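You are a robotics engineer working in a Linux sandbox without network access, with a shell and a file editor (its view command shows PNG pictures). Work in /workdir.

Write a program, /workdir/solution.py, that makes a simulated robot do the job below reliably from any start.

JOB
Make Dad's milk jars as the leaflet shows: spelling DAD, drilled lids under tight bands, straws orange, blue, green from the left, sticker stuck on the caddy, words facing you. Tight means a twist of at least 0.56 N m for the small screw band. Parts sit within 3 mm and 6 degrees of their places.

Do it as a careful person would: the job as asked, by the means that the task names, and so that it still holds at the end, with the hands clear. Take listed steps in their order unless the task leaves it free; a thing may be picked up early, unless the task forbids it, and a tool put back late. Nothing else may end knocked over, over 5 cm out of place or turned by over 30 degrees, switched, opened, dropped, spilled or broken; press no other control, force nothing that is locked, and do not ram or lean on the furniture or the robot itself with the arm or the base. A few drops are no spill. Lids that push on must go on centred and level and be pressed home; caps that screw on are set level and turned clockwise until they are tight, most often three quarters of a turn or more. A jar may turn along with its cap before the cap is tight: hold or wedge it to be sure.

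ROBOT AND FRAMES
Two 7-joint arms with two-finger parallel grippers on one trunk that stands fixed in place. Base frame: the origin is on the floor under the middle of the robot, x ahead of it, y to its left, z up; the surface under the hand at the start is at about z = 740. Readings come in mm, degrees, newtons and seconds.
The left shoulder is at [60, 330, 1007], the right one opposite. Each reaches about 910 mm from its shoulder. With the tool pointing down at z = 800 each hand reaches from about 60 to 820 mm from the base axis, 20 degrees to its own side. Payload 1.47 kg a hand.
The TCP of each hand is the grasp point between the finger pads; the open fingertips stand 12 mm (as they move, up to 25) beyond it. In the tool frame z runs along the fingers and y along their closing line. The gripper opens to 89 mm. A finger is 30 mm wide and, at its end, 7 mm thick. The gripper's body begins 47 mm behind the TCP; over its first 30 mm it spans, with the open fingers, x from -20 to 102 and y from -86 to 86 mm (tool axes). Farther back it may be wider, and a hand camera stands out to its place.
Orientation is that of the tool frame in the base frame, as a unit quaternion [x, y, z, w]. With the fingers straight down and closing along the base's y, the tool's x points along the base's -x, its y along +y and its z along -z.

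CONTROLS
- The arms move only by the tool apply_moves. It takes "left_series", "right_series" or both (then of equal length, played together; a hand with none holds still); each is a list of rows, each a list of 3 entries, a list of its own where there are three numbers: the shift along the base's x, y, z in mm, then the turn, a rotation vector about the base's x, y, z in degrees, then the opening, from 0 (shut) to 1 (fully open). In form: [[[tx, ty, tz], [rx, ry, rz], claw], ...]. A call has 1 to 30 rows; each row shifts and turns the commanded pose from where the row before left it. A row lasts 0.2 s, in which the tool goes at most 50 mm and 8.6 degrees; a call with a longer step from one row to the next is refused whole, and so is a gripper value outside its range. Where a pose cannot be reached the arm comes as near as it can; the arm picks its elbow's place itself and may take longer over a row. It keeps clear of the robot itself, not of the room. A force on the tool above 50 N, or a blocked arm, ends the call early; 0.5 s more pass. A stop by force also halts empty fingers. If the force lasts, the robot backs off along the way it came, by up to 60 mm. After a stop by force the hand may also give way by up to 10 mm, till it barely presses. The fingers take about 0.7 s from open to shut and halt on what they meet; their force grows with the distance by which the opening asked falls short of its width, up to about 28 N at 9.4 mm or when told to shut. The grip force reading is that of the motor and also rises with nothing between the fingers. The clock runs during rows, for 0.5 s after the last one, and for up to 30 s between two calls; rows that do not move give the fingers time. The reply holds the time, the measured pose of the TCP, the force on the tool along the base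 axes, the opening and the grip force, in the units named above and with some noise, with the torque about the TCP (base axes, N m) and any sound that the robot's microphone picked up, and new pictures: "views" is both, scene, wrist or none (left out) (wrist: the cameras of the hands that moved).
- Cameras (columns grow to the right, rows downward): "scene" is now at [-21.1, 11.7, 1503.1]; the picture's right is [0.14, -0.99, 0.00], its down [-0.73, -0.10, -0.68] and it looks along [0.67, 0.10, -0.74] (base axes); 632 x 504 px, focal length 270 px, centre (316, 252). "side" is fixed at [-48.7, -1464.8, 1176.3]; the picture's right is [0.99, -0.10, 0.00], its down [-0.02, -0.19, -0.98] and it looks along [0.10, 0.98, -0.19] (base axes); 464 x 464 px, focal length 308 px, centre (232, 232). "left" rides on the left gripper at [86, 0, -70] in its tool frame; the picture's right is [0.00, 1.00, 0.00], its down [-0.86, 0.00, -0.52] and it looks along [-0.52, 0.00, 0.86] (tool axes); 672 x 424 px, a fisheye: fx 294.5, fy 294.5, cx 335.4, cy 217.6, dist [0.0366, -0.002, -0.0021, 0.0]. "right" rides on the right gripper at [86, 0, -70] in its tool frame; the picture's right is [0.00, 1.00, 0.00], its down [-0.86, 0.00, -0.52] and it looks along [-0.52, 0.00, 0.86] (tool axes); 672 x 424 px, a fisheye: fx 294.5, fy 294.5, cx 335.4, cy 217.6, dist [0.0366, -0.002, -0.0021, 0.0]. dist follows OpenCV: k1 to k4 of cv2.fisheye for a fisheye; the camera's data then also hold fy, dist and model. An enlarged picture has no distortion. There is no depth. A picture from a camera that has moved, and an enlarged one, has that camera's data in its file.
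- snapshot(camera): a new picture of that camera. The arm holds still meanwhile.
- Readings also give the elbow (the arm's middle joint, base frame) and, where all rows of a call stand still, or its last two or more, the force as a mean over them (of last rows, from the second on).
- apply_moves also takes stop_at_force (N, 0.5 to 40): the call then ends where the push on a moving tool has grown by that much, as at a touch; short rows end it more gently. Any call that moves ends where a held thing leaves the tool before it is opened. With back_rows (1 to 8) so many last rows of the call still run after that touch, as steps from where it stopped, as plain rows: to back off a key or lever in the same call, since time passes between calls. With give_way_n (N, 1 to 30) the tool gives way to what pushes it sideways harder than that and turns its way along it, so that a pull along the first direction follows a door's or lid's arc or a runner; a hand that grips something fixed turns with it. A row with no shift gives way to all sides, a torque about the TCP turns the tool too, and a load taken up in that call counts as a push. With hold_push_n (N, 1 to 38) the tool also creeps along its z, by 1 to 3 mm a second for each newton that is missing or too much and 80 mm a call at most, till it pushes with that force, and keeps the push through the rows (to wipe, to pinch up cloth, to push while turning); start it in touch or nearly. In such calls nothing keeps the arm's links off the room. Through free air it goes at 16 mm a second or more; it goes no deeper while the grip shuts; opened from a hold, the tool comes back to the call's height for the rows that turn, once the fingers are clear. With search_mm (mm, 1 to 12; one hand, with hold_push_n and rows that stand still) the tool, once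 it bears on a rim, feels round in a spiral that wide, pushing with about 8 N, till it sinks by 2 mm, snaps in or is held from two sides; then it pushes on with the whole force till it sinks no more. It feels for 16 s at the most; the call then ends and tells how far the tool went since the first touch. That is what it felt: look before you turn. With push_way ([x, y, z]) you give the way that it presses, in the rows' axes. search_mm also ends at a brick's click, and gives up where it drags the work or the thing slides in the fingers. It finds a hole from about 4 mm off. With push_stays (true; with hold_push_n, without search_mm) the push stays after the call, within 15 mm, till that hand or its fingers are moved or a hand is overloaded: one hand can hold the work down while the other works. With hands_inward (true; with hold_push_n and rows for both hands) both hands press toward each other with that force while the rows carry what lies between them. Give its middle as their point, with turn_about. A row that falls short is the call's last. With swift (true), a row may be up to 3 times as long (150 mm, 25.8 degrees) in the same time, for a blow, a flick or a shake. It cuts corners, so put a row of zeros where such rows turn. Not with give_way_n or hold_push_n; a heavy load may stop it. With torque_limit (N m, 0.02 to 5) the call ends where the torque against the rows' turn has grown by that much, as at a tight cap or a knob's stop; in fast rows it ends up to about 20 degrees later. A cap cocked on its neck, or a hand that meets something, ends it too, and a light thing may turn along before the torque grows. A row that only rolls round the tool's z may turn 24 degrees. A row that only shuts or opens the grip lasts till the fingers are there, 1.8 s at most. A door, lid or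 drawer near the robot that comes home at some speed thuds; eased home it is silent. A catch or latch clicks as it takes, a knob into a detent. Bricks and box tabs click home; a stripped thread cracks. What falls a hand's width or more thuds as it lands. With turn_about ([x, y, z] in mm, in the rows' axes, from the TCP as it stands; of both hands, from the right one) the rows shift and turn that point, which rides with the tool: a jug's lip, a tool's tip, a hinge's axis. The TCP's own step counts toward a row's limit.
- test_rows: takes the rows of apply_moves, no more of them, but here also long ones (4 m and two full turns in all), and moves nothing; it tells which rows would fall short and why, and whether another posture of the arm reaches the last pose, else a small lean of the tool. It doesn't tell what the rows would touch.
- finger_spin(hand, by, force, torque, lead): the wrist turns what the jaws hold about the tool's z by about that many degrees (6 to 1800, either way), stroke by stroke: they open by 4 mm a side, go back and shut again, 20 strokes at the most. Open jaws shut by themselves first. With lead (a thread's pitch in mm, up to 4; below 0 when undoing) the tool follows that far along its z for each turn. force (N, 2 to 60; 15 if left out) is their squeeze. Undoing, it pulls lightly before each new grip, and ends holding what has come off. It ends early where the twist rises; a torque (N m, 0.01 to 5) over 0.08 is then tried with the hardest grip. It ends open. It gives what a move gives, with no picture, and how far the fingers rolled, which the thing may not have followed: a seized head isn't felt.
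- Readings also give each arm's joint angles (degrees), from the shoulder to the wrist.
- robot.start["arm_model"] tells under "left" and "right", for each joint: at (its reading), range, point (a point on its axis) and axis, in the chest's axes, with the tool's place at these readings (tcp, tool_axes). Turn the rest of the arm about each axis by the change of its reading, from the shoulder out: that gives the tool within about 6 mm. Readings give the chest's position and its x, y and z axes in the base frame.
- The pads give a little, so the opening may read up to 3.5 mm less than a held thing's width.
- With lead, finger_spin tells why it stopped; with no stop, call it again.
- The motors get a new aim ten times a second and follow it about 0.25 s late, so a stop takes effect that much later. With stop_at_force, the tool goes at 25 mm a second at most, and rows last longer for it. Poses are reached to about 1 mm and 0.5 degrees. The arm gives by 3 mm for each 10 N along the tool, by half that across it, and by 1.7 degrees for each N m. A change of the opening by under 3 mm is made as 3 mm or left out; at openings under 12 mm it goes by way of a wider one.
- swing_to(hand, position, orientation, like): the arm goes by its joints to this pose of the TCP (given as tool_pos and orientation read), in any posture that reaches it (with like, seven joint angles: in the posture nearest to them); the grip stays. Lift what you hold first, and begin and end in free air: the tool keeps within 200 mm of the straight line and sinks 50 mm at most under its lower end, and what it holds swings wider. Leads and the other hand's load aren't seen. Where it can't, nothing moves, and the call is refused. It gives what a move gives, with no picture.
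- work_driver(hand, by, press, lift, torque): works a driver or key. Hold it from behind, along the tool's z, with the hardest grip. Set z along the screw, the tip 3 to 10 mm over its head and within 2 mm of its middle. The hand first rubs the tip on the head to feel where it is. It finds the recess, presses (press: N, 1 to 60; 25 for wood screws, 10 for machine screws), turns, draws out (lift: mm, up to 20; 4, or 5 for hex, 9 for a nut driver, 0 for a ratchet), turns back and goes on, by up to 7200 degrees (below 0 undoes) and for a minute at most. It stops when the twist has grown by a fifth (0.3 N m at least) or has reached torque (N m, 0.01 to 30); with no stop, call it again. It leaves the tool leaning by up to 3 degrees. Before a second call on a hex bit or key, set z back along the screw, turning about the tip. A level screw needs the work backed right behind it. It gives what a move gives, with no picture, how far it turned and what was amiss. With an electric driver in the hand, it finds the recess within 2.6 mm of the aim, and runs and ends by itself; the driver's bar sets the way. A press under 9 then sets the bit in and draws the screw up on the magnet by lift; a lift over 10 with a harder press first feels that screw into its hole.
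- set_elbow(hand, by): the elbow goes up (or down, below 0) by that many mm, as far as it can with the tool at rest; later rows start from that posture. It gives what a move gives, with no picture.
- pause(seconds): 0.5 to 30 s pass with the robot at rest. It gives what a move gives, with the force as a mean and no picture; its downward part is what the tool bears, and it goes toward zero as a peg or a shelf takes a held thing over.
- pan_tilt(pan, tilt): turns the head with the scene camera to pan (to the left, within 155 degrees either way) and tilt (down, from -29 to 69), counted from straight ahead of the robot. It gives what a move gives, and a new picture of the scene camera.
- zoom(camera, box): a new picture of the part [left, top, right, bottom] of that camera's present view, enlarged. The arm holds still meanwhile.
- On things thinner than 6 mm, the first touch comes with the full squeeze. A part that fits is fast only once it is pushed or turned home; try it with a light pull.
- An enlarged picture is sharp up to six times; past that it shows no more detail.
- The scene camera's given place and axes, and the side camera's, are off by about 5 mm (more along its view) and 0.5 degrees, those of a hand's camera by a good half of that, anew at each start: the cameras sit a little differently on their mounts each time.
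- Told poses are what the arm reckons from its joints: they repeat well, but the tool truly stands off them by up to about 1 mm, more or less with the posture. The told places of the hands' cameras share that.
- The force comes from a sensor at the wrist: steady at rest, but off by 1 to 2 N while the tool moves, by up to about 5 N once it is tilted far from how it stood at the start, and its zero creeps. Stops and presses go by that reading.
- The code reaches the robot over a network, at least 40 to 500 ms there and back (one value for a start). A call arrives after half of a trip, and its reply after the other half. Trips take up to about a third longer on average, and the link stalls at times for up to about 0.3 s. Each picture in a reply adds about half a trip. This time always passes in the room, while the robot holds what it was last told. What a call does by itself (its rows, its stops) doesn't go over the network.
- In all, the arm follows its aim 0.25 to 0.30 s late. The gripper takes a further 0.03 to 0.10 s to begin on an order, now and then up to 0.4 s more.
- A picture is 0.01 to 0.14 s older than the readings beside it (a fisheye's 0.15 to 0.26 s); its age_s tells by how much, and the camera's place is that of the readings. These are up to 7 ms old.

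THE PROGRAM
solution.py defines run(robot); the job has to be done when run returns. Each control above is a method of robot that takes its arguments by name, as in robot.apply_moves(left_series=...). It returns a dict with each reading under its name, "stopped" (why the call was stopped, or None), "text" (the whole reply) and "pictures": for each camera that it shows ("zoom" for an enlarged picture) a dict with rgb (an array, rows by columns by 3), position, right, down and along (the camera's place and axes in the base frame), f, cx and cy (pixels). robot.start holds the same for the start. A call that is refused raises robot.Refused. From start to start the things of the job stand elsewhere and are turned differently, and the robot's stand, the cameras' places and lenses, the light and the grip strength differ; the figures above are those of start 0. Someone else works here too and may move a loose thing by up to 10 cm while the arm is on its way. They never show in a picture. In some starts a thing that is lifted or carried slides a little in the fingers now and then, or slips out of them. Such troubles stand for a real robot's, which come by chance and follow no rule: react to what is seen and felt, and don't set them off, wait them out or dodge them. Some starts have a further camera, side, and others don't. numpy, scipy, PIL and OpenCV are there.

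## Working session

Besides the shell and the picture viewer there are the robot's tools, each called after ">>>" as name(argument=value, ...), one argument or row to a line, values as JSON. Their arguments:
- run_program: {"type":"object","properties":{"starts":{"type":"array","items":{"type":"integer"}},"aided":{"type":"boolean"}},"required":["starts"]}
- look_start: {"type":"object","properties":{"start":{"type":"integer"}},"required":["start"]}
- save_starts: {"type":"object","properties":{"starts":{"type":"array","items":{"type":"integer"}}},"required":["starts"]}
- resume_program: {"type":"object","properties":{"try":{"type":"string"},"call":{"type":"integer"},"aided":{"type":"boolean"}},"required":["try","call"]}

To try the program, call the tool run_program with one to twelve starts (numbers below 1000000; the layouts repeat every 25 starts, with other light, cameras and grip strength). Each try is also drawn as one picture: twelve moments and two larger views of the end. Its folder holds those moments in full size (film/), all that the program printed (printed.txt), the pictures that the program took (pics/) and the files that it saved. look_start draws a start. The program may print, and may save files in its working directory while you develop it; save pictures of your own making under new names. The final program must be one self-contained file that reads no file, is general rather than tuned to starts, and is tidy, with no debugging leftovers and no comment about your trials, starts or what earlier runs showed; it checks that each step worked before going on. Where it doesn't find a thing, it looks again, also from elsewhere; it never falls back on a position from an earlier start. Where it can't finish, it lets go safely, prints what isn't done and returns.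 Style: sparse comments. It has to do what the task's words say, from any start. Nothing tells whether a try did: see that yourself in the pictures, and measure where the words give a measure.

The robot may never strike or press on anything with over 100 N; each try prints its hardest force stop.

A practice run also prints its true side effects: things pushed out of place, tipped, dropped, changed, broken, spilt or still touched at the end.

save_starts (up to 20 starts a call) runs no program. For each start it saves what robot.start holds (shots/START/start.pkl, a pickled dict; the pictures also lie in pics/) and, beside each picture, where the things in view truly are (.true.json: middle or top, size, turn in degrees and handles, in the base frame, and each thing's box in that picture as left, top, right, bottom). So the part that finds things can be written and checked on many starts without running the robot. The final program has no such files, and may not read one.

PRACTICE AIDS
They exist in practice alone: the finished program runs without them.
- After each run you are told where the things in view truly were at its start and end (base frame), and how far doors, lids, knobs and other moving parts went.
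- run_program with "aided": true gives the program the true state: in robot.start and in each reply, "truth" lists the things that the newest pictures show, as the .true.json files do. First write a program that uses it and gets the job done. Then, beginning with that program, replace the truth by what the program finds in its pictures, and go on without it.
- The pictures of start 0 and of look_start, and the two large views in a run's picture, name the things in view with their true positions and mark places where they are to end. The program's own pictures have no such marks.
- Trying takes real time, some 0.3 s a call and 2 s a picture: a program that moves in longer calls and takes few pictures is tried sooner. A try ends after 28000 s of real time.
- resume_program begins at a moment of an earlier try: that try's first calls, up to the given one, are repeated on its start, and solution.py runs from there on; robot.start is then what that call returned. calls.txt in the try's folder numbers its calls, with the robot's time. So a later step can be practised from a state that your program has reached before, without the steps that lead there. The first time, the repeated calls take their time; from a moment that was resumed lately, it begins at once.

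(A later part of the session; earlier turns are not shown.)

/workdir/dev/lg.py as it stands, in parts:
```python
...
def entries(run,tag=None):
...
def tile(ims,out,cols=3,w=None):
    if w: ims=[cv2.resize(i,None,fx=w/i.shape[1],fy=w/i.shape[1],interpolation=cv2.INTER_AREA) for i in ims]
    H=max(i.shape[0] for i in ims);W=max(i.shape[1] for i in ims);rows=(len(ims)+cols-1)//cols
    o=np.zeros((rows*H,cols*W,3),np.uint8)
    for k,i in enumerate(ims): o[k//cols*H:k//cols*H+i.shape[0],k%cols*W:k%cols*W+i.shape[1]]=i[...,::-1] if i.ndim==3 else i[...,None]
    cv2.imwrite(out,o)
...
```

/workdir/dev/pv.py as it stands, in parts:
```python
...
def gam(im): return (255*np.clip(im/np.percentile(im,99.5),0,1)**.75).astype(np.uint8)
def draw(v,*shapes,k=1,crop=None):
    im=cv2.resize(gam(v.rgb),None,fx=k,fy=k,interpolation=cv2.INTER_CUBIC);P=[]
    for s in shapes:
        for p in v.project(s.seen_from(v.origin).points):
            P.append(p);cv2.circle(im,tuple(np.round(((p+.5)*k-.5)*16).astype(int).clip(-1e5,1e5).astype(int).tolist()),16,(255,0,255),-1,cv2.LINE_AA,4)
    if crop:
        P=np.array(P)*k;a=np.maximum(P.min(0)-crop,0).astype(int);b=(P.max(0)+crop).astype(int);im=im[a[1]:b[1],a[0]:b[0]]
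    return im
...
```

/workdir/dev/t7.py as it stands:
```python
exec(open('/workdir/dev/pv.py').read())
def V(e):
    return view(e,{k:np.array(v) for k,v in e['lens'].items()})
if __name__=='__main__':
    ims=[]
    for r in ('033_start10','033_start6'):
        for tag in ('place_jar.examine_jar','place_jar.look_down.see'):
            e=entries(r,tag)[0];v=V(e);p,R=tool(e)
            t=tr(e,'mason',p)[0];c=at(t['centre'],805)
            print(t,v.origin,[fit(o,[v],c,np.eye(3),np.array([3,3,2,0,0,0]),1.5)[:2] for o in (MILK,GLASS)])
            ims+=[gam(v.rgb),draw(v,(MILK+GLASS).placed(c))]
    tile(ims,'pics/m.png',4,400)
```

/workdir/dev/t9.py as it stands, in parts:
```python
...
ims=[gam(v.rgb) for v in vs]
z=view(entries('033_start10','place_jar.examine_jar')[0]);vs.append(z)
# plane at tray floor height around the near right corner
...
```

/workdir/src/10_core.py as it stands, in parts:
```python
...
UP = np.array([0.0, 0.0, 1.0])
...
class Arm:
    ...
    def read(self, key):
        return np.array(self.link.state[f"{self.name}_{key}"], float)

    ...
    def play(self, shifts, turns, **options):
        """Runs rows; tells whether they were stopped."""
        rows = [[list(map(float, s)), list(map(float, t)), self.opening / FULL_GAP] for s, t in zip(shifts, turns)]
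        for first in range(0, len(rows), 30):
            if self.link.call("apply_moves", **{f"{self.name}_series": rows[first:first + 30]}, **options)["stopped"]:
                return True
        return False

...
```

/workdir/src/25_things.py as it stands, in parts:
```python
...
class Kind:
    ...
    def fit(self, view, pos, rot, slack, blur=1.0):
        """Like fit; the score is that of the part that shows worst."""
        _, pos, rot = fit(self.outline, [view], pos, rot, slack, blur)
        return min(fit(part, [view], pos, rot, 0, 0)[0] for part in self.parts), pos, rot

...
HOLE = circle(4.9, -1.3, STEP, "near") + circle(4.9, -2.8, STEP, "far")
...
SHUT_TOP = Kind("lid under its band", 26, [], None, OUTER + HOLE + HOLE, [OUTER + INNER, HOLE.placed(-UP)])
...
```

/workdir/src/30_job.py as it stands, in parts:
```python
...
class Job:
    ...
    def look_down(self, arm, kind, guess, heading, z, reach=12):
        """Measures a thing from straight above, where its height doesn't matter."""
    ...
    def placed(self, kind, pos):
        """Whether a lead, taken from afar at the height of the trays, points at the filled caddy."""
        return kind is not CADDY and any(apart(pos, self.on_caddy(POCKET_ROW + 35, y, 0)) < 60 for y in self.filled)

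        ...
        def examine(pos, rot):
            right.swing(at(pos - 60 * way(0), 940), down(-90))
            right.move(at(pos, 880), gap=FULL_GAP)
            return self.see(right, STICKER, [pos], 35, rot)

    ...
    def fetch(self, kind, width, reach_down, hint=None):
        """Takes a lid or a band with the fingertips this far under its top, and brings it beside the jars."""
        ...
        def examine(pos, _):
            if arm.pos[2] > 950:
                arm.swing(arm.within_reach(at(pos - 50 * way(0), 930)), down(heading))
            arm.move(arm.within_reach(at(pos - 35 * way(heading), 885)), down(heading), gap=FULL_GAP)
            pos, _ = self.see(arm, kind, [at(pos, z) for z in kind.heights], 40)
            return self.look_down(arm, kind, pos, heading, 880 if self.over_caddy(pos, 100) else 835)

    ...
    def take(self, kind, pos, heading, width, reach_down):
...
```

>>> resume_program(
  try="033_start10",
  call=119,
  aided=true,
)

```text
start 10: the program ran to its end; ended at 1009 s after 520 calls; force stops 0; side effects: none; picture: runs/037_start10/film.png
truly, at the start (base frame, mm): oak jar caddy middle [579.0, 67.0, 757.0], turned 25.0 degrees; small mason jar middle [592.0, 362.0, 793.0], turned -91.0 degrees; small drilled lid middle [660.0, -135.0, 759.0], turned -90.0 degrees; striped straw middle [756.0, 338.0, 825.0], turned -91.0 degrees; small mason jar middle [604.0, 268.0, 793.0], turned -91.0 degrees; small drilled lid middle [660.0, -227.0, 759.0], turned -90.0 degrees; striped straw middle [759.0, 458.0, 825.0], turned -91.0 degrees; small mason jar middle [584.0, 454.0, 793.0], turned 79.0 degrees; small drilled lid middle [660.0, -319.0, 759.0], turned -90.0 degrees; striped straw middle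 [758.0, 398.0, 825.0], turned -91.0 degrees; speech bubble sticker middle [570.0, -210.0, 786.0], turned -90.0 degrees; small screw band middle [747.0, -135.0, 753.0], turned -90.0 degrees; small screw band middle [747.0, -319.0, 753.0], turned -90.0 degrees; small screw band middle [747.0, -227.0, 753.0], turned -90.0 degrees; lid tray middle [655.0, -230.0, 763.0], turned -90.0 degrees; jar tray middle [652.0, 360.0, 760.0], turned -91.0 degrees
truly, at the end (base frame, mm): oak jar caddy middle [427.0, -7.0, 757.0], turned -91.0 degrees; small mason jar middle [453.0, -82.0, 799.0], turned -91.0 degrees; small drilled lid middle [454.0, 67.0, 847.0], turned -91.0 degrees; striped straw middle [755.0, 338.0, 825.0], turned -91.0 degrees; small mason jar middle [453.0, -8.0, 799.0], turned -91.0 degrees; small drilled lid middle [453.0, -8.0, 847.0], turned -93.0 degrees; striped straw middle [757.0, 458.0, 825.0], turned -91.0 degrees; small mason jar middle [454.0, 67.0, 799.0], turned -91.0 degrees; small drilled lid middle [452.0, -81.0, 847.0], turned -91.0 degrees; striped straw middle [453.0, -81.0, 832.0], turned -124.0 degrees; speech bubble sticker middle [394.0, -6.0, 774.0], turned -86.0 degrees; small screw band middle [454.0, 67.0, 843.0], turned -98.0 degrees; small screw band middle [453.0, -82.0, 843.0], turned -98.0 degrees; small screw band middle [453.0, -8.0, 843.0], turned -100.0 degrees
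214s place_straw.sight_straw lid under its band 0.57 [451.97 -87.11 859.01] yaw 0.0 tilt 0.0 true [452.0, -81.0] yaw -91 tilt 0 z [846.0, 849.0]
#598 2214s place_straw.sight_straw straw_axis 0.78 [453.28 -77.9  856.39] [-0. -0.  1.]
#601 2218s place_straw.sight_straw lid under its band 0.55 [452.88 -77.82 857.45] yaw 0.0 tilt 0.0 true [452.0, -81.0] yaw -91 tilt 0 z [846.0, 849.0]
#601 2218s place_straw.sight_straw lid under its band 0.58 [452.05 -87.15 859.2 ] yaw 0.0 tilt 0.0 true [452.0, -81.0] yaw -91 tilt 0 z [846.0, 849.0]
#601 2218s place_straw.sight_straw straw_axis 0.78 [453.36 -77.9  856.45] [-0. -0.  1.]
#605 2223s place_straw.sight_straw lid under its band 0.55 [452.81 -77.74 857.38] yaw 0.0 tilt 0.0 true [452.0, -81.0] yaw -91 tilt 0 z [846.0, 849.0]
#605 2223s place_straw.sight_straw lid under its band 0.58 [451.8  -87.01 859.23] yaw 0.0 tilt 0.0 true [452.0, -81.0] yaw -91 tilt 0 z [846.0, 849.0]
#605 2223s place_straw.sight_straw straw_axis 0.78 [453.44 -78.05 856.38] [-0.  0.  1.]
#606 2225s TROUBLE place_straw the straw doesn't go into the hole
the green straw: the straw doesn't go into the hole
#610 2265s    let_go left [451.9, -73.7, 944.7] F [-0.2, -0.6, 0.7] T [0.12, -0.03, 0.02] gap 6.8 
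#611 2309s    let_go left [452.6, -74.3, 911.1] F [-0.4, -0.1, 1.3] T [0.08, -0.05, 0.02] gap 6.8 stopped in row 9 (left hand): the force on the tool changed by as much
#618 2340s survey caddy 0.67(427,-14) 0.63(477,-14) 0.54(430,-88) 0.49(826,-153) 0.49(826,-100) 0.49(853,-196)
#622 2359s place_straw.visit_caddy.measure_caddy.see caddy 0.60 [427.28  -6.94 774.37] yaw -0.4 tilt 0.0 true [427.0, -7.0] yaw -91 tilt 0 z [740.0, 774.0]
#624 2369s place_straw.take_straw.<genexpr> search_straw 0.04 [750. 302. 900.]
#625 2371s place_straw.take_straw.<genexpr> search_straw 0.18 [470. -90. 900.]
#626 2373s place_straw.take_straw.<genexpr> search_straw 0.18 [486. -94. 900.]
#627 2375s place_straw.take_straw.<genexpr> search_straw 0.04 [734. 412. 900.]
#628 2377s place_straw.take_straw.<genexpr> search_straw 0.17 [470. -90. 900.]
#629 2379s place_straw.take_straw.<genexpr> search_straw 0.18 [486. -94. 900.]
#631 2390s place_straw.take_straw.<genexpr> search_straw 0.03 [586. 254. 900.]
#633 2400s place_straw.take_straw.<genexpr> search_straw 0.09 [442. -88. 900.]
#633 2400s TROUBLE place_straw.take_straw no green straw was found
the green straw: no green straw was found
#639 2428s END [] ['the green straw', 'the blue straw', 'the orange straw', 'the last look']
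```

```bash
cd /workdir && cut -c1-200 runs/037_start10/printed.txt | sed 's/place_jar\./J./; s/place_lid\./L./; s/place_band\./B./; s/ yaw 0.0 tilt 0.0//' | head -135
```

```text
#122 3s ===== jar 1 time 178.1
#126 10s survey jar 0.67(610,267) 0.55(597,361) 0.43(625,478)
#130 16s J.examine_jar jar 0.69 [603.61 269.77 806.37] true [604.0, 268.0] yaw -91 tilt 0 z [746.0, 841.0]
#130 17s J.examine_jar read_label 0.80 A yaw 178.4
#133 27s J.look_down.see jar 0.59 [603.31 268.8  806.32] true [604.0, 268.0] yaw -91 tilt 0 z [746.0, 841.0]
#135 30s J.see jar 0.56 [602.73 268.84 805.89] true [604.0, 268.0] yaw -91 tilt 0 z [746.0, 841.0]
#136 33s    place_jar left [603.1, 269.0, 816.0] F [-0.2, 0.3, 0.5] T [-0.03, -0.02, 0.0] gap 71.5 
#138 37s J.__init__ jar 0.54 [602.39 268.2  805.72] true [603.0, 268.0] yaw -91 tilt 0 z [746.0, 841.0]
#141 51s    J.carry left [440.0, 269.0, 834.6] F [-0.2, 0.1, -2.1] T [0.0, -0.02, -0.01] gap 54.3 
#142 53s J.carry held jar [ 0.24 -0.   11.  ] slide [0. 0. 0.] tilt 0.3 pos [439.99 268.79 823.6 ] true [440.0, 268.0] yaw -91 tilt 0 z [764.0, 859.0]
#143 60s    J.carry left [393.8, 182.4, 833.8] F [-0.4, 0.3, -1.7] T [-0.04, -0.07, 0.0] gap 54.3 
#144 61s J.carry held jar [ 0.24 -0.   11.  ] slide [0. 0. 0.] tilt 0.3 pos [393.8  182.19 822.8 ] true [394.0, 182.0] yaw -90 tilt 0 z [763.0, 859.0]
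#145 64s    J.carry left [392.6, 182.8, 851.8] F [-0.2, 0.0, -1.8] T [0.02, -0.03, 0.0] gap 54.3 
#146 65s J.carry held jar [ 0.24 -0.   11.  ] slide [0. 0. 0.] tilt 0.3 pos [392.51 182.59 840.8 ] true [393.0, 182.0] yaw -90 tilt 0 z [781.0, 877.0]
#147 79s    J.carry left [393.4, -6.7, 852.4] F [-0.5, 0.1, -2.1] T [-0.01, -0.08, 0.0] gap 54.3 
#148 80s J.carry held jar [ 0.24 -0.   11.  ] slide [0. 0. 0.] tilt 0.3 pos [393.41  -6.9  841.4 ] true [394.0, -7.0] yaw -90 tilt 0 z [782.0, 877.0]
#149 82s J.see caddy 0.71 [426.12  -5.66 773.39] yaw -0.3 tilt 0.0 true [428.0, -7.0] yaw -90 tilt 0 z [740.0, 774.0]
#150 87s    J.carry left [452.0, -5.7, 850.9] F [-0.3, -0.2, -1.9] T [0.03, -0.05, 0.0] gap 54.3 
#151 88s J.carry held jar [ 0.24 -0.   11.  ] slide [0. 0. 0.] tilt 0.3 pos [452.    -5.88 839.9 ] true [452.0, -6.0] yaw -90 tilt 0 z [781.0, 876.0]
#157 98s    J.lower left [452.5, -6.2, 822.2] F [0.4, 0.0, -1.6] T [-0.04, -0.16, 0.02] gap 54.3 stopped in row 10 (left hand): the force on the tool changed by as muc
#159 101s ===== jar 2 time 247.0
#163 109s J.examine_jar jar 0.70 [590.68 362.9  806.21] true [592.0, 362.0] yaw -91 tilt 0 z [746.0, 841.0]
#163 110s J.examine_jar read_label 0.82 D yaw 178.4
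#166 121s J.look_down.see jar 0.59 [590.24 362.29 805.79] true [592.0, 362.0] yaw -91 tilt 0 z [746.0, 841.0]
#169 125s J.see jar 0.58 [590.06 362.   805.98] true [592.0, 362.0] yaw -91 tilt 0 z [746.0, 841.0]
#170 129s    place_jar left [590.2, 362.6, 816.2] F [-0.2, 0.3, 0.3] T [-0.04, -0.03, 0.0] gap 72.0 
#172 133s J.__init__ jar 0.55 [589.31 361.48 805.98] true [590.0, 362.0] yaw -91 tilt 0 z [746.0, 841.0]
#174 146s    J.carry left [439.6, 362.7, 834.1] F [-0.3, -0.1, -1.8] T [0.03, -0.05, 0.0] gap 54.3 
#175 147s J.carry held jar [ 0.31 -0.   11.2 ] slide [0. 0. 0.] tilt 0.0 pos [439.58 362.38 822.9 ] true [440.0, 362.0] yaw -91 tilt 0 z [764.0, 859.0]
#176 159s    J.carry left [393.2, 184.2, 833.2] F [-0.8, -0.3, -2.1] T [0.05, -0.1, 0.0] gap 54.3 
#177 161s J.carry held jar [ 0.31 -0.   11.2 ] slide [0. 0. 0.] tilt 0.0 pos [393.18 183.88 822.  ] true [393.0, 183.0] yaw -90 tilt 0 z [763.0, 859.0]
#178 163s    J.carry left [392.8, 184.9, 852.6] F [-0.4, -0.3, -1.7] T [0.05, -0.04, -0.01] gap 54.3 
#179 165s J.carry held jar [ 0.31 -0.   11.2 ] slide [0. 0. 0.] tilt 0.0 pos [392.78 184.58 841.4 ] true [393.0, 185.0] yaw -90 tilt 0 z [782.0, 877.0]
#180 185s    J.carry left [392.2, -14.8, 853.2] F [-0.7, 0.0, -1.1] T [-0.01, -0.01, -0.01] gap 54.3 stopped in row 14 (left hand): the force on the tool changed by as muc
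#181 186s J.carry held jar [ 0.31 -0.   11.2 ] slide [0. 0. 0.] tilt 0.0 pos [392.2  -15.07 842.  ] true [392.0, -16.0] yaw -90 tilt 0 z [783.0, 878.0]
#182 192s    J.carry left [392.5, -79.2, 852.3] F [-0.6, 0.2, -1.5] T [-0.02, -0.11, -0.01] gap 54.3 
#183 194s J.carry held jar [ 0.31 -0.   11.2 ] slide [0. 0. 0.] tilt 0.0 pos [392.5  -79.47 841.1 ] true [392.0, -80.0] yaw -90 tilt 0 z [782.0, 877.0]
#184 195s J.see caddy 0.62 [426.36  -5.43 774.08] yaw -0.4 tilt 0.0 true [428.0, -7.0] yaw -90 tilt 0 z [740.0, 774.0]
#185 200s    J.carry left [451.3, -79.2, 851.8] F [-0.2, -0.2, -1.8] T [0.03, -0.03, -0.01] gap 54.3 
#186 202s J.carry.look jar 0.41 [450.14 -80.88 841.3 ] yaw 0.9 tilt 1.9 true [451.0, -80.0] yaw -91 tilt 0 z [781.0, 877.0]
#186 202s J.carry held jar [ 0.31 -0.   11.2 ] slide [0. 0. 0.] tilt 0.0 pos [451.28 -79.49 840.6 ] true [451.0, -80.0] yaw -91 tilt 0 z [781.0, 877.0]
#189 210s    J.lower left [452.0, -79.0, 824.1] F [0.5, 0.0, -1.9] T [0.03, -0.12, -0.01] gap 54.3 stopped in row 9 (left hand): the force on the tool changed by as much
#191 213s ===== jar 3 time 317.1
#195 220s J.examine_jar jar 0.63 [583.69 455.21 806.1 ] true [584.0, 454.0] yaw 79 tilt 0 z [746.0, 841.0]
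#195 221s J.examine_jar read_label 0.20 D yaw -156.3
#197 227s J.examine_jar jar 0.68 [584.28 454.44 806.28] true [584.0, 454.0] yaw 79 tilt 0 z [746.0, 841.0]
#197 229s J.examine_jar read_label 0.24 D yaw 30.6
#199 234s J.examine_jar jar 0.73 [583.46 453.5  806.28] true [584.0, 454.0] yaw 79 tilt 0 z [746.0, 841.0]
#199 236s J.examine_jar read_label 0.83 D yaw -11.3
#201 241s J.look_down.see jar 0.57 [584.09 454.1  806.53] true [584.0, 454.0] yaw 79 tilt 0 z [746.0, 841.0]
#203 244s J.see jar 0.61 [584.27 454.35 806.08] true [584.0, 454.0] yaw 79 tilt 0 z [746.0, 841.0]
#204 248s    place_jar left [583.6, 453.2, 816.6] F [-0.5, -0.2, 0.4] T [0.04, -0.09, -0.01] gap 72.0 
#206 253s J.__init__ jar 0.57 [584.08 455.83 805.96] true [584.0, 455.0] yaw 79 tilt 0 z [746.0, 841.0]
#208 267s    J.carry left [541.3, 452.2, 837.1] F [-1.6, -1.3, 4.7] T [0.0, -0.03, -0.01] gap 51.2 stopped in row 5 (left hand): the force on the tool changed by as much
#208 267s TROUBLE J.carry the jar has slipped
jar 3: the jar has slipped
#212 276s    let_go left [541.1, 452.4, 837.1] F [-0.9, -0.4, 1.5] T [0.01, -0.04, 0.0] gap 51.2 stopped in row 4 (left hand): the force on the tool changed by as much
#219 286s survey caddy 0.65(433,-11) 0.50(433,62) 0.50(550,-265) 0.50(669,-147) 0.49(436,-85) 0.49(853,-196)
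#223 292s J.visit_caddy.measure_caddy.see caddy 0.69 [428.39  -6.74 774.47] yaw -0.3 tilt 0.0 true [427.0, -7.0] yaw -90 tilt 0 z [740.0, 774.0]
#227 299s survey jar 0.71(465,-88) 0.54(548,447) 0.52(463,-15)
#231 305s J.examine_jar jar 0.64 [540.34 453.5  805.81] true [542.0, 453.0] yaw 79 tilt 0 z [746.0, 841.0]
#231 306s J.examine_jar read_label 0.19 D yaw 129.4
#233 314s J.examine_jar jar 0.70 [541.53 453.05 806.37] true [542.0, 453.0] yaw 79 tilt 0 z [746.0, 841.0]
#233 315s J.examine_jar read_label 0.25 D yaw 43.4
#235 321s J.examine_jar jar 0.73 [541.15 451.86 806.51] true [542.0, 453.0] yaw 79 tilt 0 z [746.0, 841.0]
#235 322s J.examine_jar read_label 0.83 D yaw -11.3
#237 328s J.look_down.see jar 0.57 [541.38 452.87 806.44] true [542.0, 453.0] yaw 79 tilt 0 z [746.0, 841.0]
#240 331s J.see jar 0.64 [541.24 453.05 806.31] true [542.0, 453.0] yaw 79 tilt 0 z [746.0, 841.0]
#241 334s    place_jar left [541.6, 453.0, 815.5] F [-0.3, 0.2, 0.5] T [-0.02, -0.04, -0.01] gap 72.0 
#243 338s J.__init__ jar 0.54 [541.27 453.42 805.61] true [542.0, 453.0] yaw 79 tilt 0 z [746.0, 841.0]
#245 347s    J.carry left [440.7, 453.1, 833.8] F [0.0, 0.4, -1.7] T [-0.05, -0.02, -0.01] gap 54.3 
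#246 348s J.carry held jar [-0.17 -0.   10.5 ] slide [0. 0. 0.] tilt 0.2 pos [440.64 452.94 823.3 ] true [441.0, 452.0] yaw 78 tilt 0 z [763.0, 858.0]
#247 366s    J.carry left [395.9, 186.0, 833.9] F [0.0, -0.1, -1.7] T [0.02, -0.01, -0.01] gap 54.3 
#248 367s    J.carry left [396.0, 183.3, 833.6] F [-0.5, 0.3, -1.8] T [-0.03, -0.08, -0.02] gap 54.3 
#249 369s J.carry.look jar 0.63 [394.92 183.5  823.04] yaw -168.6 tilt 0.5 true [396.0, 184.0] yaw -90 tilt 0 z [763.0, 858.0]
#249 369s J.carry held jar [-0.17 -0.   10.5 ] slide [0. 0. 0.] tilt 0.2 pos [396.   183.44 823.1 ] true [396.0, 184.0] yaw -90 tilt 0 z [763.0, 858.0]
#250 371s    J.carry left [394.4, 182.4, 851.9] F [-0.1, 0.3, -1.9] T [-0.03, -0.04, -0.02] gap 54.3 
#251 373s J.carry.look jar 0.67 [393.45 182.65 841.53] yaw -169.2 tilt 0.9 true [394.0, 183.0] yaw -90 tilt 0 z [781.0, 876.0]
#251 373s J.carry held jar [-0.17 -0.   10.5 ] slide [0. 0. 0.] tilt 0.2 pos [394.42 182.56 841.4 ] true [394.0, 183.0] yaw -90 tilt 0 z [781.0, 876.0]
#252 381s    J.carry left [394.8, 67.5, 851.2] F [-0.4, 0.3, -1.8] T [-0.03, -0.06, -0.01] gap 54.3 
#253 382s J.carry held jar [-0.17 -0.   10.5 ] slide [0. 0. 0.] tilt 0.2 pos [394.82  67.72 840.7 ] true [395.0, 68.0] yaw -91 tilt 0 z [781.0, 876.0]
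#254 384s J.see caddy 0.58 [426.08  -5.78 773.46] yaw -0.4 tilt 0.0 true [427.0, -7.0] yaw -90 tilt 0 z [740.0, 774.0]
#255 389s    J.carry left [452.8, 68.5, 851.6] F [-0.2, 0.0, -2.1] T [0.0, -0.03, 0.0] gap 54.3 
#256 390s J.carry held jar [-0.17 -0.   10.5 ] slide [0. 0. 0.] tilt 0.2 pos [452.89  68.7  841.1 ] true [453.0, 69.0] yaw -90 tilt 0 z [781.0, 876.0]
#262 401s    J.lower left [452.9, 67.6, 822.5] F [0.0, 0.1, -1.3] T [-0.06, -0.09, 0.0] gap 54.3 stopped in row 10 (left hand): the force on the tool changed by as muc
#265 406s ===== lid 1 time 450.0
#268 411s survey lid 0.87(669,-235) 0.84(668,-143) 0.83(669,-328) 0.58(407,9) 0.58(458,66) 0.57(463,-13)
#271 416s L.fetch.examine.see lid 0.76 [ 658.89 -133.63  761.22] true [660.0, -135.0] yaw -90 tilt 0 z [758.0, 761.0]
#273 418s L.fetch.examine.look_down.see lid 0.84 [ 659.57 -133.93  761.34] true [660.0, -135.0] yaw -90 tilt 0 z [758.0, 761.0]
#276 423s    L.fetch.take right [658.8, -134.0, 779.5] F [0.2, 0.1, -0.3] T [-0.04, 0.02, 0.01] gap 60.3 
#278 428s L.fetch.take.__init__ lid 0.66 [ 658.26 -133.07  761.03] true [659.0, -135.0] yaw -90 tilt 0 z [758.0, 761.0]
#284 445s L.look_down.see jar 0.64 [452.14  69.93 811.53] true [453.0, 68.0] yaw -90 tilt 0 z [752.0, 847.0]
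#285 447s place_lid held lid [ 0.07  0.   18.5 ] slide [0. 0. 0.] tilt 0.2 pos [452.45  -9.13 878.2 ] true [453.0, -10.0] yaw -90 tilt 0 z [875.0, 878.0]
#287 454s    L.lower right [452.4, 69.5, 867.4] F [0.2, -0.1, 0.0] T [-0.01, 0.02, 0.0] gap 46.8 stopped in row 8 (right hand): the force on the tool changed by as muc
#291 459s L.look_down.see lid 0.83 [451.5   69.03 849.63] true [453.0, 68.0] yaw -90 tilt 0 z [846.0, 849.0]
#291 459s ===== lid 2 time 482.0
#293 463s L.fetch.examine.see lid 0.77 [ 658.29 -225.55  761.12] true [660.0, -227.0] yaw -90 tilt 0 z [758.0, 761.0]
#295 465s L.fetch.examine.look_down.see lid 0.82 [ 659.19 -225.29  762.15] true [660.0, -227.0] yaw -90 tilt 0 z [758.0, 761.0]
#299 471s    L.fetch.take right [659.1, -225.2, 778.8] F [0.5, 0.3, -0.5] T [-0.05, 0.07, 0.0] gap 60.3 
#301 475s L.fetch.take.__init__ lid 0.67 [ 658.41 -225.26  761.15] true [659.0, -227.0] yaw -90 tilt 1 z [758.0, 761.0]
#307 491s L.look_down.see jar 0.64 [452.9   -5.72 812.05] true [454.0, -8.0] yaw -88 tilt 0 z [752.0, 847.0]
#308 493s place_lid held lid [-0.14  0.   17.8 ] slide [0. 0. 0.] tilt 0.2 pos [451.98 -83.82 879.2 ] true [453.0, -86.0] yaw -90 tilt 1 z [875.0, 879.0]
#314 506s    L.lower right [453.2, -6.1, 867.7] F [0.5, 0.1, -0.7] T [-0.03, 0.01, -0.01] gap 46.8 stopped in row 7 (right hand): the force on the tool changed by as muc
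#318 511s L.look_down.see lid 0.79 [453.45  -6.2  849.93] true [454.0, -8.0] yaw -90 tilt 0 z [846.0, 849.0]
#318 511s ===== lid 3 time 516.2
#320 515s L.fetch.examine.see lid 0.75 [ 658.74 -317.    761.22] true [660.0, -319.0] yaw -90 tilt 0 z [758.0, 761.0]
#322 517s L.fetch.examine.look_down.see lid 0.78 [ 659.25 -317.25  761.69] true [660.0, -319.0] yaw -90 tilt 0 z [758.0, 761.0]
#328 524s    L.fetch.take right [659.6, -317.8, 778.9] F [0.1, 0.2, -0.2] T [-0.04, 0.0, 0.01] gap 60.3 
#330 528s L.fetch.take.__init__ lid 0.69 [ 658.39 -317.1   760.88] true [659.0, -319.0] yaw -90 tilt 0 z [758.0, 761.0]
#336 544s L.look_down.see jar 0.59 [450.7  -79.   811.41] true [452.0, -81.0] yaw -91 tilt 0 z [752.0, 847.0]
#337 546s place_lid held lid [ 0.5 -0.  17.9] slide [0. 0. 0.] tilt 0.2 pos [ 452.37 -157.73  878.9 ] true [451.0, -159.0] yaw -90 tilt 0 z [875.0, 878.0]
#343 560s    L.lower right [451.4, -79.6, 869.2] F [0.8, -0.2, -0.1] T [0.02, 0.0, 0.0] gap 46.8 stopped in row 7 (right hand): the force on the tool changed by as muc
#347 565s L.look_down.see lid 0.74 [450.9  -79.34 849.04] true [452.0, -81.0] yaw -90 tilt 0 z [846.0, 849.0]
#347 565s ===== band 1 time 550.5
#352 573s B.steady_caddy.visit_caddy.measure_caddy.see caddy 0.59 [429.04  -7.13 775.94] yaw -0.2 tilt 0.0 true [427.0, -7.0] yaw -90 tilt 0 z [740.0, 774.0]
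#356 584s    B.steady_caddy left [379.9, 114.4, 793.8] F [-0.5, 0.1, 0.8] T [0.09, -0.04, 0.09] gap 0.0 stopped in row 8 (left hand): the force on the tool changed by as much
#357 591s    B.steady_caddy left [380.1, 115.7, 792.0] F [-1.8, 4.5, 16.0] T [0.01, 0.03, 0.09] gap 0.0 
#360 596s survey band 0.85(755,-329) 0.85(755,-235) 0.81(756,-142) 0.60(408,-35) 0.60(460,-14) 0.58(461,-88)
#363 613s B.fetch.examine.see band 0.62 [ 746.25 -133.35  763.12] true [747.0, -135.0] yaw -90 tilt 0 z [746.0, 760.0]
#365 619s B.fetch.examine.look_down.see band 0.49 [ 745.5  -133.94  760.64] true [747.0, -135.0] yaw -90 tilt 0 z [746.0, 760.0]
#367 632s    B.fetch.take right [745.6, -135.0, 772.2] F [0.4, 0.1, -0.1] T [-0.01, 0.05, 0.0] gap 65.5 
#369 639s B.fetch.take.__init__ band 0.81 [ 745.3  -133.31  760.53] true [746.0, -135.0] yaw -90 tilt 0 z [747.0, 761.0]
#375 671s B.look_down.see lid 0.85 [452.14  69.07 849.01] true [453.0, 68.0] yaw -90 tilt 0 z [846.0, 848.0]
#376 673s B.look band 0.72 [454.79  -9.9  885.97] yaw -0.0 tilt 0.1 true [456.0, -11.0] yaw -90 tilt 1 z [872.0, 886.0]
#376 673s place_band held band [ 0.03  0.   12.2 ] slide [-1.05  0.   -0.  ] tilt 0.1 pos [454.45 -10.42 885.  ] true [456.0, -11.0] yaw -90 tilt 1 z [872.0, 886.0]
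#382 699s    B.lower right [451.5, 68.8, 873.5] F [0.1, -0.1, -0.3] T [0.01, 0.01, 0.0] gap 51.2 stopped in row 7 (right hand): the force on the tool changed by as muc
#384 704s place_band held band [ 0.03  0.   12.2 ] slide [0. 0. 0.] tilt 0.1 pos [452.4   68.89 867.6 ] true [453.0, 69.0] yaw -90 tilt 0 z [855.0, 869.0]
#390 726s    B.lower right [451.6, 70.0, 873.4] F [0.0, 0.0, -0.3] T [0.0, -0.01, 0.01] gap 51.2 stopped in row 8 (right hand): the force on the tool changed by as muc
#392 731s place_band held band [ 1.34  0.   12.2 ] slide [ 1.31  0.   -0.  ] tilt 0.1 pos [452.21  71.41 867.1 ] true [453.0, 70.0] yaw -90 tilt 0 z [854.0, 868.0]
#398 752s    B.lower right [451.5, 67.4, 873.8] F [0.0, -0.1, -0.4] T [0.0, 0.0, 0.0] gap 51.2 stopped in row 7 (right hand): the force on the tool changed by as muc
#400 757s place_band held band [ 1.34  0.   12.2 ] slide [0. 0. 0.] tilt 0.1 pos [451.21  69.02 867.8 ] true [451.0, 68.0] yaw -90 tilt 0 z [855.0, 869.0]
#406 777s    B.lower right [452.2, 66.9, 873.5] F [0.3, 0.2, -0.5] T [-0.04, 0.03, 0.01] gap 51.2 stopped in row 7 (right hand): the force on the tool changed by as muc
#408 782s place_band held band [ 1.34  0.   12.2 ] slide [0. 0. 0.] tilt 0.1 pos [452.12  68.32 867.6 ] true [452.0, 67.0] yaw -90 tilt 0 z [855.0, 869.0]
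#412 800s    B.lower right [452.7, 67.9, 865.7] F [0.0, -0.4, -0.9] T [-0.02, -0.09, -0.01] gap 51.2 stopped in row 11 (right hand): the force on the tool changed by as mu
#412 800s ===== tightening band 1 time 635.1
```

```bash
cd /workdir && cut -c1-220 runs/037_start10/printed.txt | sed 's/place_jar\./J./; s/place_lid\./L./; s/place_band\./B./; s/place_straw\./S./; s/ yaw 0.0 tilt 0.0//; s/stopped in row.*/STOP/' | sed -n '136,205p'; grep tighten runs/037_start10/moves.txt | cut -c1-170 | sed 's/apply_moves//; s/d\[0. 0. 0.\]//' | head -30
```

```text
#413 935s    tighten right [453.3, 66.4, 861.5] F [-0.2, 0.2, -0.6] T [-0.04, -0.03, 0.0] gap 64.0 the twist at the wrist rose to the torque asked for
#413 935s ['fingers rolled: 470.0', 'strokes: 5', 'stopped: the twist at the wrist rose to the torque asked for']
#431 991s ===== band 2 time 690.6
#433 1005s B.fetch.examine.see band 0.60 [ 745.7  -226.44  760.06] true [747.0, -227.0] yaw -90 tilt 0 z [746.0, 760.0]
#435 1011s B.fetch.examine.look_down.see band 0.52 [ 745.96 -225.88  762.05] true [747.0, -227.0] yaw -90 tilt 0 z [746.0, 760.0]
#438 1027s    B.fetch.take right [745.8, -226.4, 772.1] F [0.3, 0.4, -0.3] T [-0.06, 0.04, 0.0] gap 65.5 
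#440 1034s B.fetch.take.__init__ band 0.82 [ 745.17 -225.12  759.94] true [746.0, -227.0] yaw -90 tilt 0 z [746.0, 760.0]
#446 1077s B.look_down.see lid 0.83 [452.89  -6.19 849.1 ] true [454.0, -8.0] yaw -90 tilt 0 z [846.0, 848.0]
#447 1080s place_band held band [ 0.57  0.   12.1 ] slide [0. 0. 0.] tilt 0.3 pos [455.28 -84.84 884.81] true [455.0, -86.0] yaw -90 tilt 1 z [870.0, 885.0]
#453 1109s    B.lower right [453.0, -6.1, 874.7] F [0.1, 0.4, -0.3] T [-0.07, 0.02, 0.0] gap 51.2 STOP
#455 1113s place_band held band [ 0.57  0.   12.1 ] slide [0. 0. 0.] tilt 0.3 pos [453.68  -5.71 868.5 ] true [454.0, -7.0] yaw -90 tilt 0 z [854.0, 868.0]
#461 1135s    B.lower right [452.7, -5.3, 874.5] F [0.1, 0.6, -0.5] T [-0.09, 0.01, 0.0] gap 51.2 STOP
#463 1140s place_band held band [ 0.57  0.   12.1 ] slide [0. 0. 0.] tilt 0.3 pos [452.89  -4.65 868.  ] true [453.0, -6.0] yaw -91 tilt 1 z [854.0, 869.0]
#469 1163s    B.lower right [452.4, -6.9, 874.5] F [0.3, 0.6, -0.3] T [-0.09, 0.04, -0.01] gap 51.2 STOP
#471 1167s place_band held band [ 0.57  0.   12.1 ] slide [0. 0. 0.] tilt 0.3 pos [453.01  -6.43 868.6 ] true [453.0, -8.0] yaw -91 tilt 1 z [854.0, 869.0]
#477 1190s    B.lower right [453.1, -7.2, 866.9] F [0.1, 0.2, -0.3] T [-0.05, 0.0, 0.01] gap 51.2 STOP
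#477 1190s ===== tightening band 2 time 746.8
#478 1346s    tighten right [452.5, -8.9, 861.6] F [0.1, 0.6, -0.5] T [-0.09, 0.01, 0.0] gap 64.7 the twist at the wrist rose to the torque asked for
#478 1346s ['fingers rolled: 546.0', 'strokes: 5', 'stopped: the twist at the wrist rose to the torque asked for']
#484 1371s ===== band 3 time 793.8
#487 1401s B.fetch.examine.see band 0.61 [ 745.48 -317.87  760.15] true [746.0, -319.0] yaw -90 tilt 0 z [746.0, 760.0]
#489 1409s B.fetch.examine.look_down.see band 0.49 [ 746.02 -317.82  761.13] true [746.0, -319.0] yaw -90 tilt 0 z [746.0, 760.0]
#495 1434s    B.fetch.take right [746.1, -317.3, 772.5] F [0.6, 0.4, -0.5] T [-0.07, 0.07, 0.0] gap 64.7 
#497 1443s B.fetch.take.__init__ band 0.82 [ 745.2  -317.16  759.98] true [746.0, -319.0] yaw -90 tilt 0 z [746.0, 760.0]
#503 1479s B.look_down.see lid 0.78 [450.63 -78.87 848.46] true [452.0, -81.0] yaw -90 tilt 0 z [846.0, 848.0]
#504 1481s place_band held band [-0.52 -0.   12.5 ] slide [0. 0. 0.] tilt 0.2 pos [ 455.63 -159.06  884.  ] true [456.0, -160.0] yaw -90 tilt 0 z [870.0, 884.0]
#510 1513s    B.lower right [450.1, -78.1, 874.6] F [-0.2, 0.6, -0.4] T [-0.08, -0.04, 0.0] gap 51.2 STOP
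#512 1517s place_band held band [-0.52 -0.   12.5 ] slide [0. 0. 0.] tilt 0.2 pos [449.65 -78.74 867.9 ] true [450.0, -80.0] yaw -90 tilt 0 z [854.0, 868.0]
#518 1541s    B.lower right [450.2, -77.8, 874.5] F [0.1, 0.6, -0.3] T [-0.08, 0.01, 0.0] gap 51.2 STOP
#520 1546s place_band held band [-0.52 -0.   12.5 ] slide [0. 0. 0.] tilt 0.2 pos [449.87 -78.26 868.5 ] true [450.0, -79.0] yaw -90 tilt 0 z [854.0, 869.0]
#526 1571s    B.lower right [449.7, -78.8, 874.7] F [-0.2, 0.5, -0.7] T [-0.07, -0.05, 0.0] gap 51.2 STOP
#528 1575s place_band held band [-0.52 -0.   12.5 ] slide [0. 0. 0.] tilt 0.2 pos [450.39 -79.17 868.7 ] true [451.0, -80.0] yaw -90 tilt 0 z [855.0, 869.0]
#534 1623s    B.lower right [451.5, -79.2, 867.4] F [0.5, 0.4, -0.7] T [-0.09, -0.04, 0.0] gap 51.2 STOP
#534 1623s ===== tightening band 3 time 854.0
#535 2028s    tighten right [451.4, -82.5, 862.8] F [-0.1, 0.7, -0.9] T [-0.1, -0.03, -0.01] gap 64.0 the twist at the wrist rose to the torque asked for
#535 2028s ['fingers rolled: 409.0', 'strokes: 5', 'stopped: the twist at the wrist rose to the torque asked for']
#542 2105s ===== the green straw time 899.5
#549 2143s S.take_straw.<genexpr> search_straw 0.34 [758. 392. 900.]
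#550 2144s S.take_straw.<genexpr> search_straw 0.03 [450. -10. 900.]
#551 2145s S.take_straw.<genexpr> search_straw 0.03 [ 826. -240.  900.]
#554 2150s S.take_straw search_straw 0.38 [753. 400. 900.]
#556 2152s S.take_straw search_straw 0.37 [754. 400. 900.]
#556 2153s S.take_straw straw_axis 0.82 [754.81 399.61 880.  ] [-0.01 -0.    1.  ]
#559 2157s    S.take_straw left [749.8, 404.4, 904.5] F [0.1, -0.2, 1.0] T [0.06, 0.03, 0.0] gap 29.6 
#570 2179s S.sight_straw lid under its band 0.56 [453.01 -78.12 856.01] true [452.0, -81.0] yaw -91 tilt 0 z [846.0, 849.0]
#570 2179s S.sight_straw lid under its band 0.59 [453.16 -87.11 857.65] true [452.0, -81.0] yaw -91 tilt 0 z [846.0, 849.0]
#570 2179s S.sight_straw straw_axis 0.77 [454.65 -80.58 855.01] [-0.01  0.02  1.  ]
#577 2188s S.sight_straw lid under its band 0.54 [453.09 -77.92 857.35] true [452.0, -81.0] yaw -91 tilt 0 z [846.0, 849.0]
#577 2189s S.sight_straw lid under its band 0.60 [452.22 -86.87 858.78] true [452.0, -81.0] yaw -91 tilt 0 z [846.0, 849.0]
#577 2189s S.sight_straw straw_axis 0.79 [454.79 -77.54 856.35] [-0.01 -0.    1.  ]
#581 2193s S.sight_straw lid under its band 0.55 [452.84 -77.97 857.54] true [452.0, -81.0] yaw -91 tilt 0 z [846.0, 849.0]
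#581 2193s S.sight_straw lid under its band 0.57 [452.02 -87.14 859.23] true [452.0, -81.0] yaw -91 tilt 0 z [846.0, 849.0]
#581 2194s S.sight_straw straw_axis 0.80 [452.03 -77.36 856.54] [ 0.   -0.01  1.  ]
#588 2201s S.sight_straw lid under its band 0.55 [453.01 -77.87 857.35] true [452.0, -81.0] yaw -91 tilt 0 z [846.0, 849.0]
#588 2201s S.sight_straw lid under its band 0.59 [451.82 -87.05 859.22] true [452.0, -81.0] yaw -91 tilt 0 z [846.0, 849.0]
#588 2201s S.sight_straw straw_axis 0.78 [451.26 -78.27 856.35] [ 0. -0.  1.]
#595 2210s S.sight_straw lid under its band 0.56 [452.81 -77.63 857.46] true [452.0, -81.0] yaw -91 tilt 0 z [846.0, 849.0]
#595 2210s S.sight_straw lid under its band 0.57 [452.31 -87.15 858.85] true [452.0, -81.0] yaw -91 tilt 0 z [846.0, 849.0]
#595 2210s S.sight_straw straw_axis 0.79 [451.87 -77.81 856.46] [ 0.01 -0.    1.  ]
#598 2214s S.sight_straw lid under its band 0.55 [452.82 -77.78 857.39] true [452.0, -81.0] yaw -91 tilt 0 z [846.0, 849.0]
#598 2214s S.sight_straw lid under its band 0.57 [451.97 -87.11 859.01] true [452.0, -81.0] yaw -91 tilt 0 z [846.0, 849.0]
#598 2214s S.sight_straw straw_axis 0.78 [453.28 -77.9  856.39] [-0. -0.  1.]
#601 2218s S.sight_straw lid under its band 0.55 [452.88 -77.82 857.45] true [452.0, -81.0] yaw -91 tilt 0 z [846.0, 849.0]
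#601 2218s S.sight_straw lid under its band 0.58 [452.05 -87.15 859.2 ] true [452.0, -81.0] yaw -91 tilt 0 z [846.0, 849.0]
#601 2218s S.sight_straw straw_axis 0.78 [453.36 -77.9  856.45] [-0. -0.  1.]
#605 2223s S.sight_straw lid under its band 0.55 [452.81 -77.74 857.38] true [452.0, -81.0] yaw -91 tilt 0 z [846.0, 849.0]
#605 2223s S.sight_straw lid under its band 0.58 [451.8  -87.01 859.23] true [452.0, -81.0] yaw -91 tilt 0 z [846.0, 849.0]
#605 2223s S.sight_straw straw_axis 0.78 [453.44 -78.05 856.38] [-0.  0.  1.]
#606 2225s TROUBLE place_straw the straw doesn't go into the hole
the green straw: the straw doesn't go into the hole
#413 672.9 tighten finger_spin r  {'hand': 'right', 'by': 720, 'force': 20, 'torque': 0.8, 'lead': 4} -> [453.3, 66.4, 861.5] F [-0.2, 0.2, -0.6] T [-0.04, -0.03, 0.0] g 
#414 674.6 tighten  r n1  r[0. 0. 0.] g0.0  -> [453.2, 66.2, 861.6] F [0.6, 0.2, -0.6] T [-0.06, 0.0, 0.0] g 51.2 j [ 34  24  13 104  -6  53  10] 
#415 675.4 tighten  r n1  r[ 0.   0.  -1.5] g0.0  -> [452.7, 66.0, 861.5] F [0.1, -0.6, -0.4] T [-0.06, 0.11, 0.01] g 51.2 j [ 34  24  13 104  -6  5
#416 676.3 tighten  r n1  r[ 0.   0.  -1.5] g0.0  -> [452.8, 66.1, 861.5] F [0.2, 0.0, -0.6] T [-0.02, 0.03, 0.01] g 51.2 j [ 34  24  13 104  -6  54
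#417 677.2 tighten  r n1  r[ 0.   0.  -1.5] g0.0  -> [453.2, 66.6, 861.8] F [-0.7, 0.3, -0.7] T [0.03, 0.07, 0.02] g 51.2 j [ 34  24  12 104  -6  54
#418 678.0 tighten  r n1  r[ 0.   0.  -1.5] g0.0  -> [453.0, 66.4, 861.8] F [0.2, -0.6, -0.5] T [0.0, -0.03, 0.62] g 51.2 j [ 34  24  12 104  -6  54
#419 678.9 tighten  r n1  r[ 0.   0.  -1.5] g0.0  -> [453.0, 66.5, 861.7] F [1.1, 0.1, -0.6] T [-0.1, 0.03, 0.62] g 51.2 j [ 34  24  12 104  -6  53 
#420 679.8 tighten  r n1  r[ 0.   0.  -1.5] g0.0  -> [452.8, 66.4, 861.7] F [0.7, -0.3, -0.6] T [0.0, 0.02, 0.57] g 51.2 j [ 35  24  12 104  -6  53 
#421 680.6 tighten  r n1  r[ 0.   0.  -1.5] g0.0  -> [452.7, 66.4, 861.7] F [0.6, 0.1, -0.3] T [-0.05, 0.02, 0.53] g 51.2 j [ 35  24  12 104  -6  53
#422 681.5 tighten  r n1  r[ 0.   0.  -1.5] g0.0  -> [452.8, 66.5, 861.5] F [0.9, -0.2, -0.5] T [-0.02, 0.06, 0.5] g 51.2 j [ 35  24  11 104  -6  53
#423 683.1 tighten  r n1  r[ 0.   0.  -1.5] g0.0  -> [453.1, 66.7, 861.5] F [1.4, 0.0, -0.5] T [0.09, 0.08, 0.41] g 51.2 j [ 36  24  11 104  -5  53 
#424 684.0 tighten  r n1  r[ 0.   0.  -1.5] g0.0  -> [452.9, 66.6, 861.5] F [1.3, -0.3, -0.4] T [-0.04, 0.08, 0.41] g 51.2 j [ 36  24  11 104  -5  5
#425 684.9 tighten  r n1  r[ 0.   0.  -1.5] g0.0  -> [452.7, 66.6, 861.5] F [1.0, -0.2, -0.7] T [-0.08, 0.03, 0.31] g 50.7 j [ 36  24  10 104  -5  5
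#426 685.7 tighten  r n1  r[ 0.   0.  -1.5] g0.0  -> [453.0, 66.8, 861.5] F [1.3, -0.4, -0.6] T [-0.11, -0.03, 0.28] g 50.7 j [ 36  24  10 104  -5  
#427 686.6 tighten  r n1  r[ 0.   0.  -1.5] g0.0  -> [452.7, 66.7, 861.5] F [0.4, -1.1, -0.6] T [-0.1, 0.08, 0.49] g 50.4 j [ 36  24  10 104  -5  54
#428 687.5 tighten  r n1  r[ 0.   0.  -1.5] g0.0  -> [452.8, 66.7, 861.5] F [1.6, -0.2, -0.5] T [-0.06, 0.06, 0.65] g 50.4 j [ 36  24  10 104  -5  5
#429 688.5 tighten  r n2  r[ 0.  -0.   6.5] g0.0  -> [452.9, 66.9, 861.5] F [-0.5, -0.3, -0.3] T [-0.06, 0.06, 0.01] g 50.4 j [ 36  24  11 104  -5  
#430 689.6 tighten  r n1  r[0. 0. 0.] g66.0  -> [452.8, 67.0, 861.7] F [0.3, 0.5, -0.4] T [-0.07, 0.03, 0.0] g 65.5 j [ 36  24  11 104  -5  54  23] 
#431 690.6 tighten  r n2 d[ 0.   0.  38.3] r[0. 0. 0.] g66.0  -> [452.6, 67.3, 899.6] F [0.2, 0.1, -1.0] T [-0.03, 0.02, 0.01] g 65.5 j [ 35  21  11 101  -4  5
#478 787.1 tighten finger_spin r  {'hand': 'right', 'by': 720, 'force': 20, 'torque': 0.8, 'lead': 4} -> [452.5, -8.9, 861.6] F [0.1, 0.6, -0.5] T [-0.09, 0.01, 0.0] g 64
#479 788.9 tighten  r n1  r[0. 0. 0.] g0.0  -> [452.9, -8.8, 861.7] F [-0.4, 0.4, -0.6] T [-0.08, 0.16, 0.02] g 50.7 j [ 36  15   3 117  -1  49 136]
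#480 789.8 tighten  r n1  r[ 0.   0.  -1.5] g0.0  -> [452.8, -8.8, 861.7] F [0.3, 0.5, -0.8] T [-0.09, 0.03, 0.27] g 50.7 j [ 36  15   3 117  -1  49
#481 790.6 tighten  r n1  r[ 0.   0.  -1.5] g0.0  -> [452.6, -8.6, 861.6] F [1.2, 0.6, -0.7] T [-0.1, 0.03, 0.79] g 50.7 j [ 37  14   3 117  -1  49 
#482 791.7 tighten  r n2  r[-0.  -0.   6.5] g0.0  -> [452.8, -8.9, 861.6] F [-0.4, 1.4, -0.4] T [-0.1, 0.1, -0.01] g 50.7 j [ 36  15   3 117  -1  49
#483 792.8 tighten  r n1  r[0. 0. 0.] g66.0  -> [452.7, -8.8, 861.7] F [0.2, 0.6, -0.5] T [-0.08, 0.02, 0.0] g 66.0 j [ 36  15   3 117  -1  49 132] 
#484 793.8 tighten  r n2 d[ 0.   0.  38.3] r[0. 0. 0.] g66.0  -> [452.2, -8.7, 900.0] F [0.1, 0.8, -0.5] T [-0.12, 0.01, 0.0] g 66.0 j [ 36  11   4 114  -1  54
#535 891.6 tighten finger_spin r  {'hand': 'right', 'by': 720, 'force': 20, 'torque': 0.8, 'lead': 4} -> [451.4, -82.5, 862.8] F [-0.1, 0.7, -0.9] T [-0.1, -0.03, -0.01] 
#536 893.5 tighten  r n1  r[0. 0. 0.] g0.0  -> [451.4, -82.5, 862.9] F [0.3, 0.3, -0.8] T [-0.05, 0.01, -0.01] g 50.7 j [ 11   7  22 127  -4  46  -7
#537 894.4 tighten  r n1  r[ 0.   0.  -1.5] g0.0  -> [451.3, -82.2, 862.9] F [0.7, 0.5, -0.6] T [-0.06, 0.01, 0.05] g 50.7 j [ 11   7  22 127  -4  4
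#538 895.3 tighten  r n1  r[ 0.   0.  -1.5] g0.0  -> [451.3, -82.1, 862.9] F [1.3, -0.2, -0.9] T [-0.12, 0.03, 0.56] g 50.7 j [ 11   7  22 127  -4  
```

```bash
cd /workdir && cat > dev/t9.py <<'E'
exec(open('/workdir/dev/t7.py').read().split("if __name__")[0])
r='037_start10'
E=entries(r,'place_straw.sight_straw')[:2]
ims=[]
for e in E:
    v=V(e);print(v.origin)
    s,p,R=fit(HOLE,[v],np.array([452.5,-81 if e['cam']=='left' else -90,849]),np.eye(3),np.array([3,3,0,0,0,0]),3);print(s,p)
    ims+=[gam(v.rgb),draw(v,SHUT_TOP.outline.placed(p+UP),k=2,crop=40)]
for e in entries(r,'place_band.fetch.examine.look_down.see')[:1]+entries(r,'place_band.look')[:2]+entries(r,'place_band.fetch.take.__init__')[:1]:
    ims.append(gam(V(e).rgb))
tile([cv2.resize(i,(400,400*i.shape[0]//i.shape[1])) for i in ims],'pics/m.png',4)
E
python3 dev/t9.py
```

```text
[ 432.1    27.29 1067.85]
0.8162038241964001 [453.42 -81.28 849.  ]
[ -22.7    0.2 1499.4]
0.37449098845297174 [453.18 -88.03 849.  ]
```

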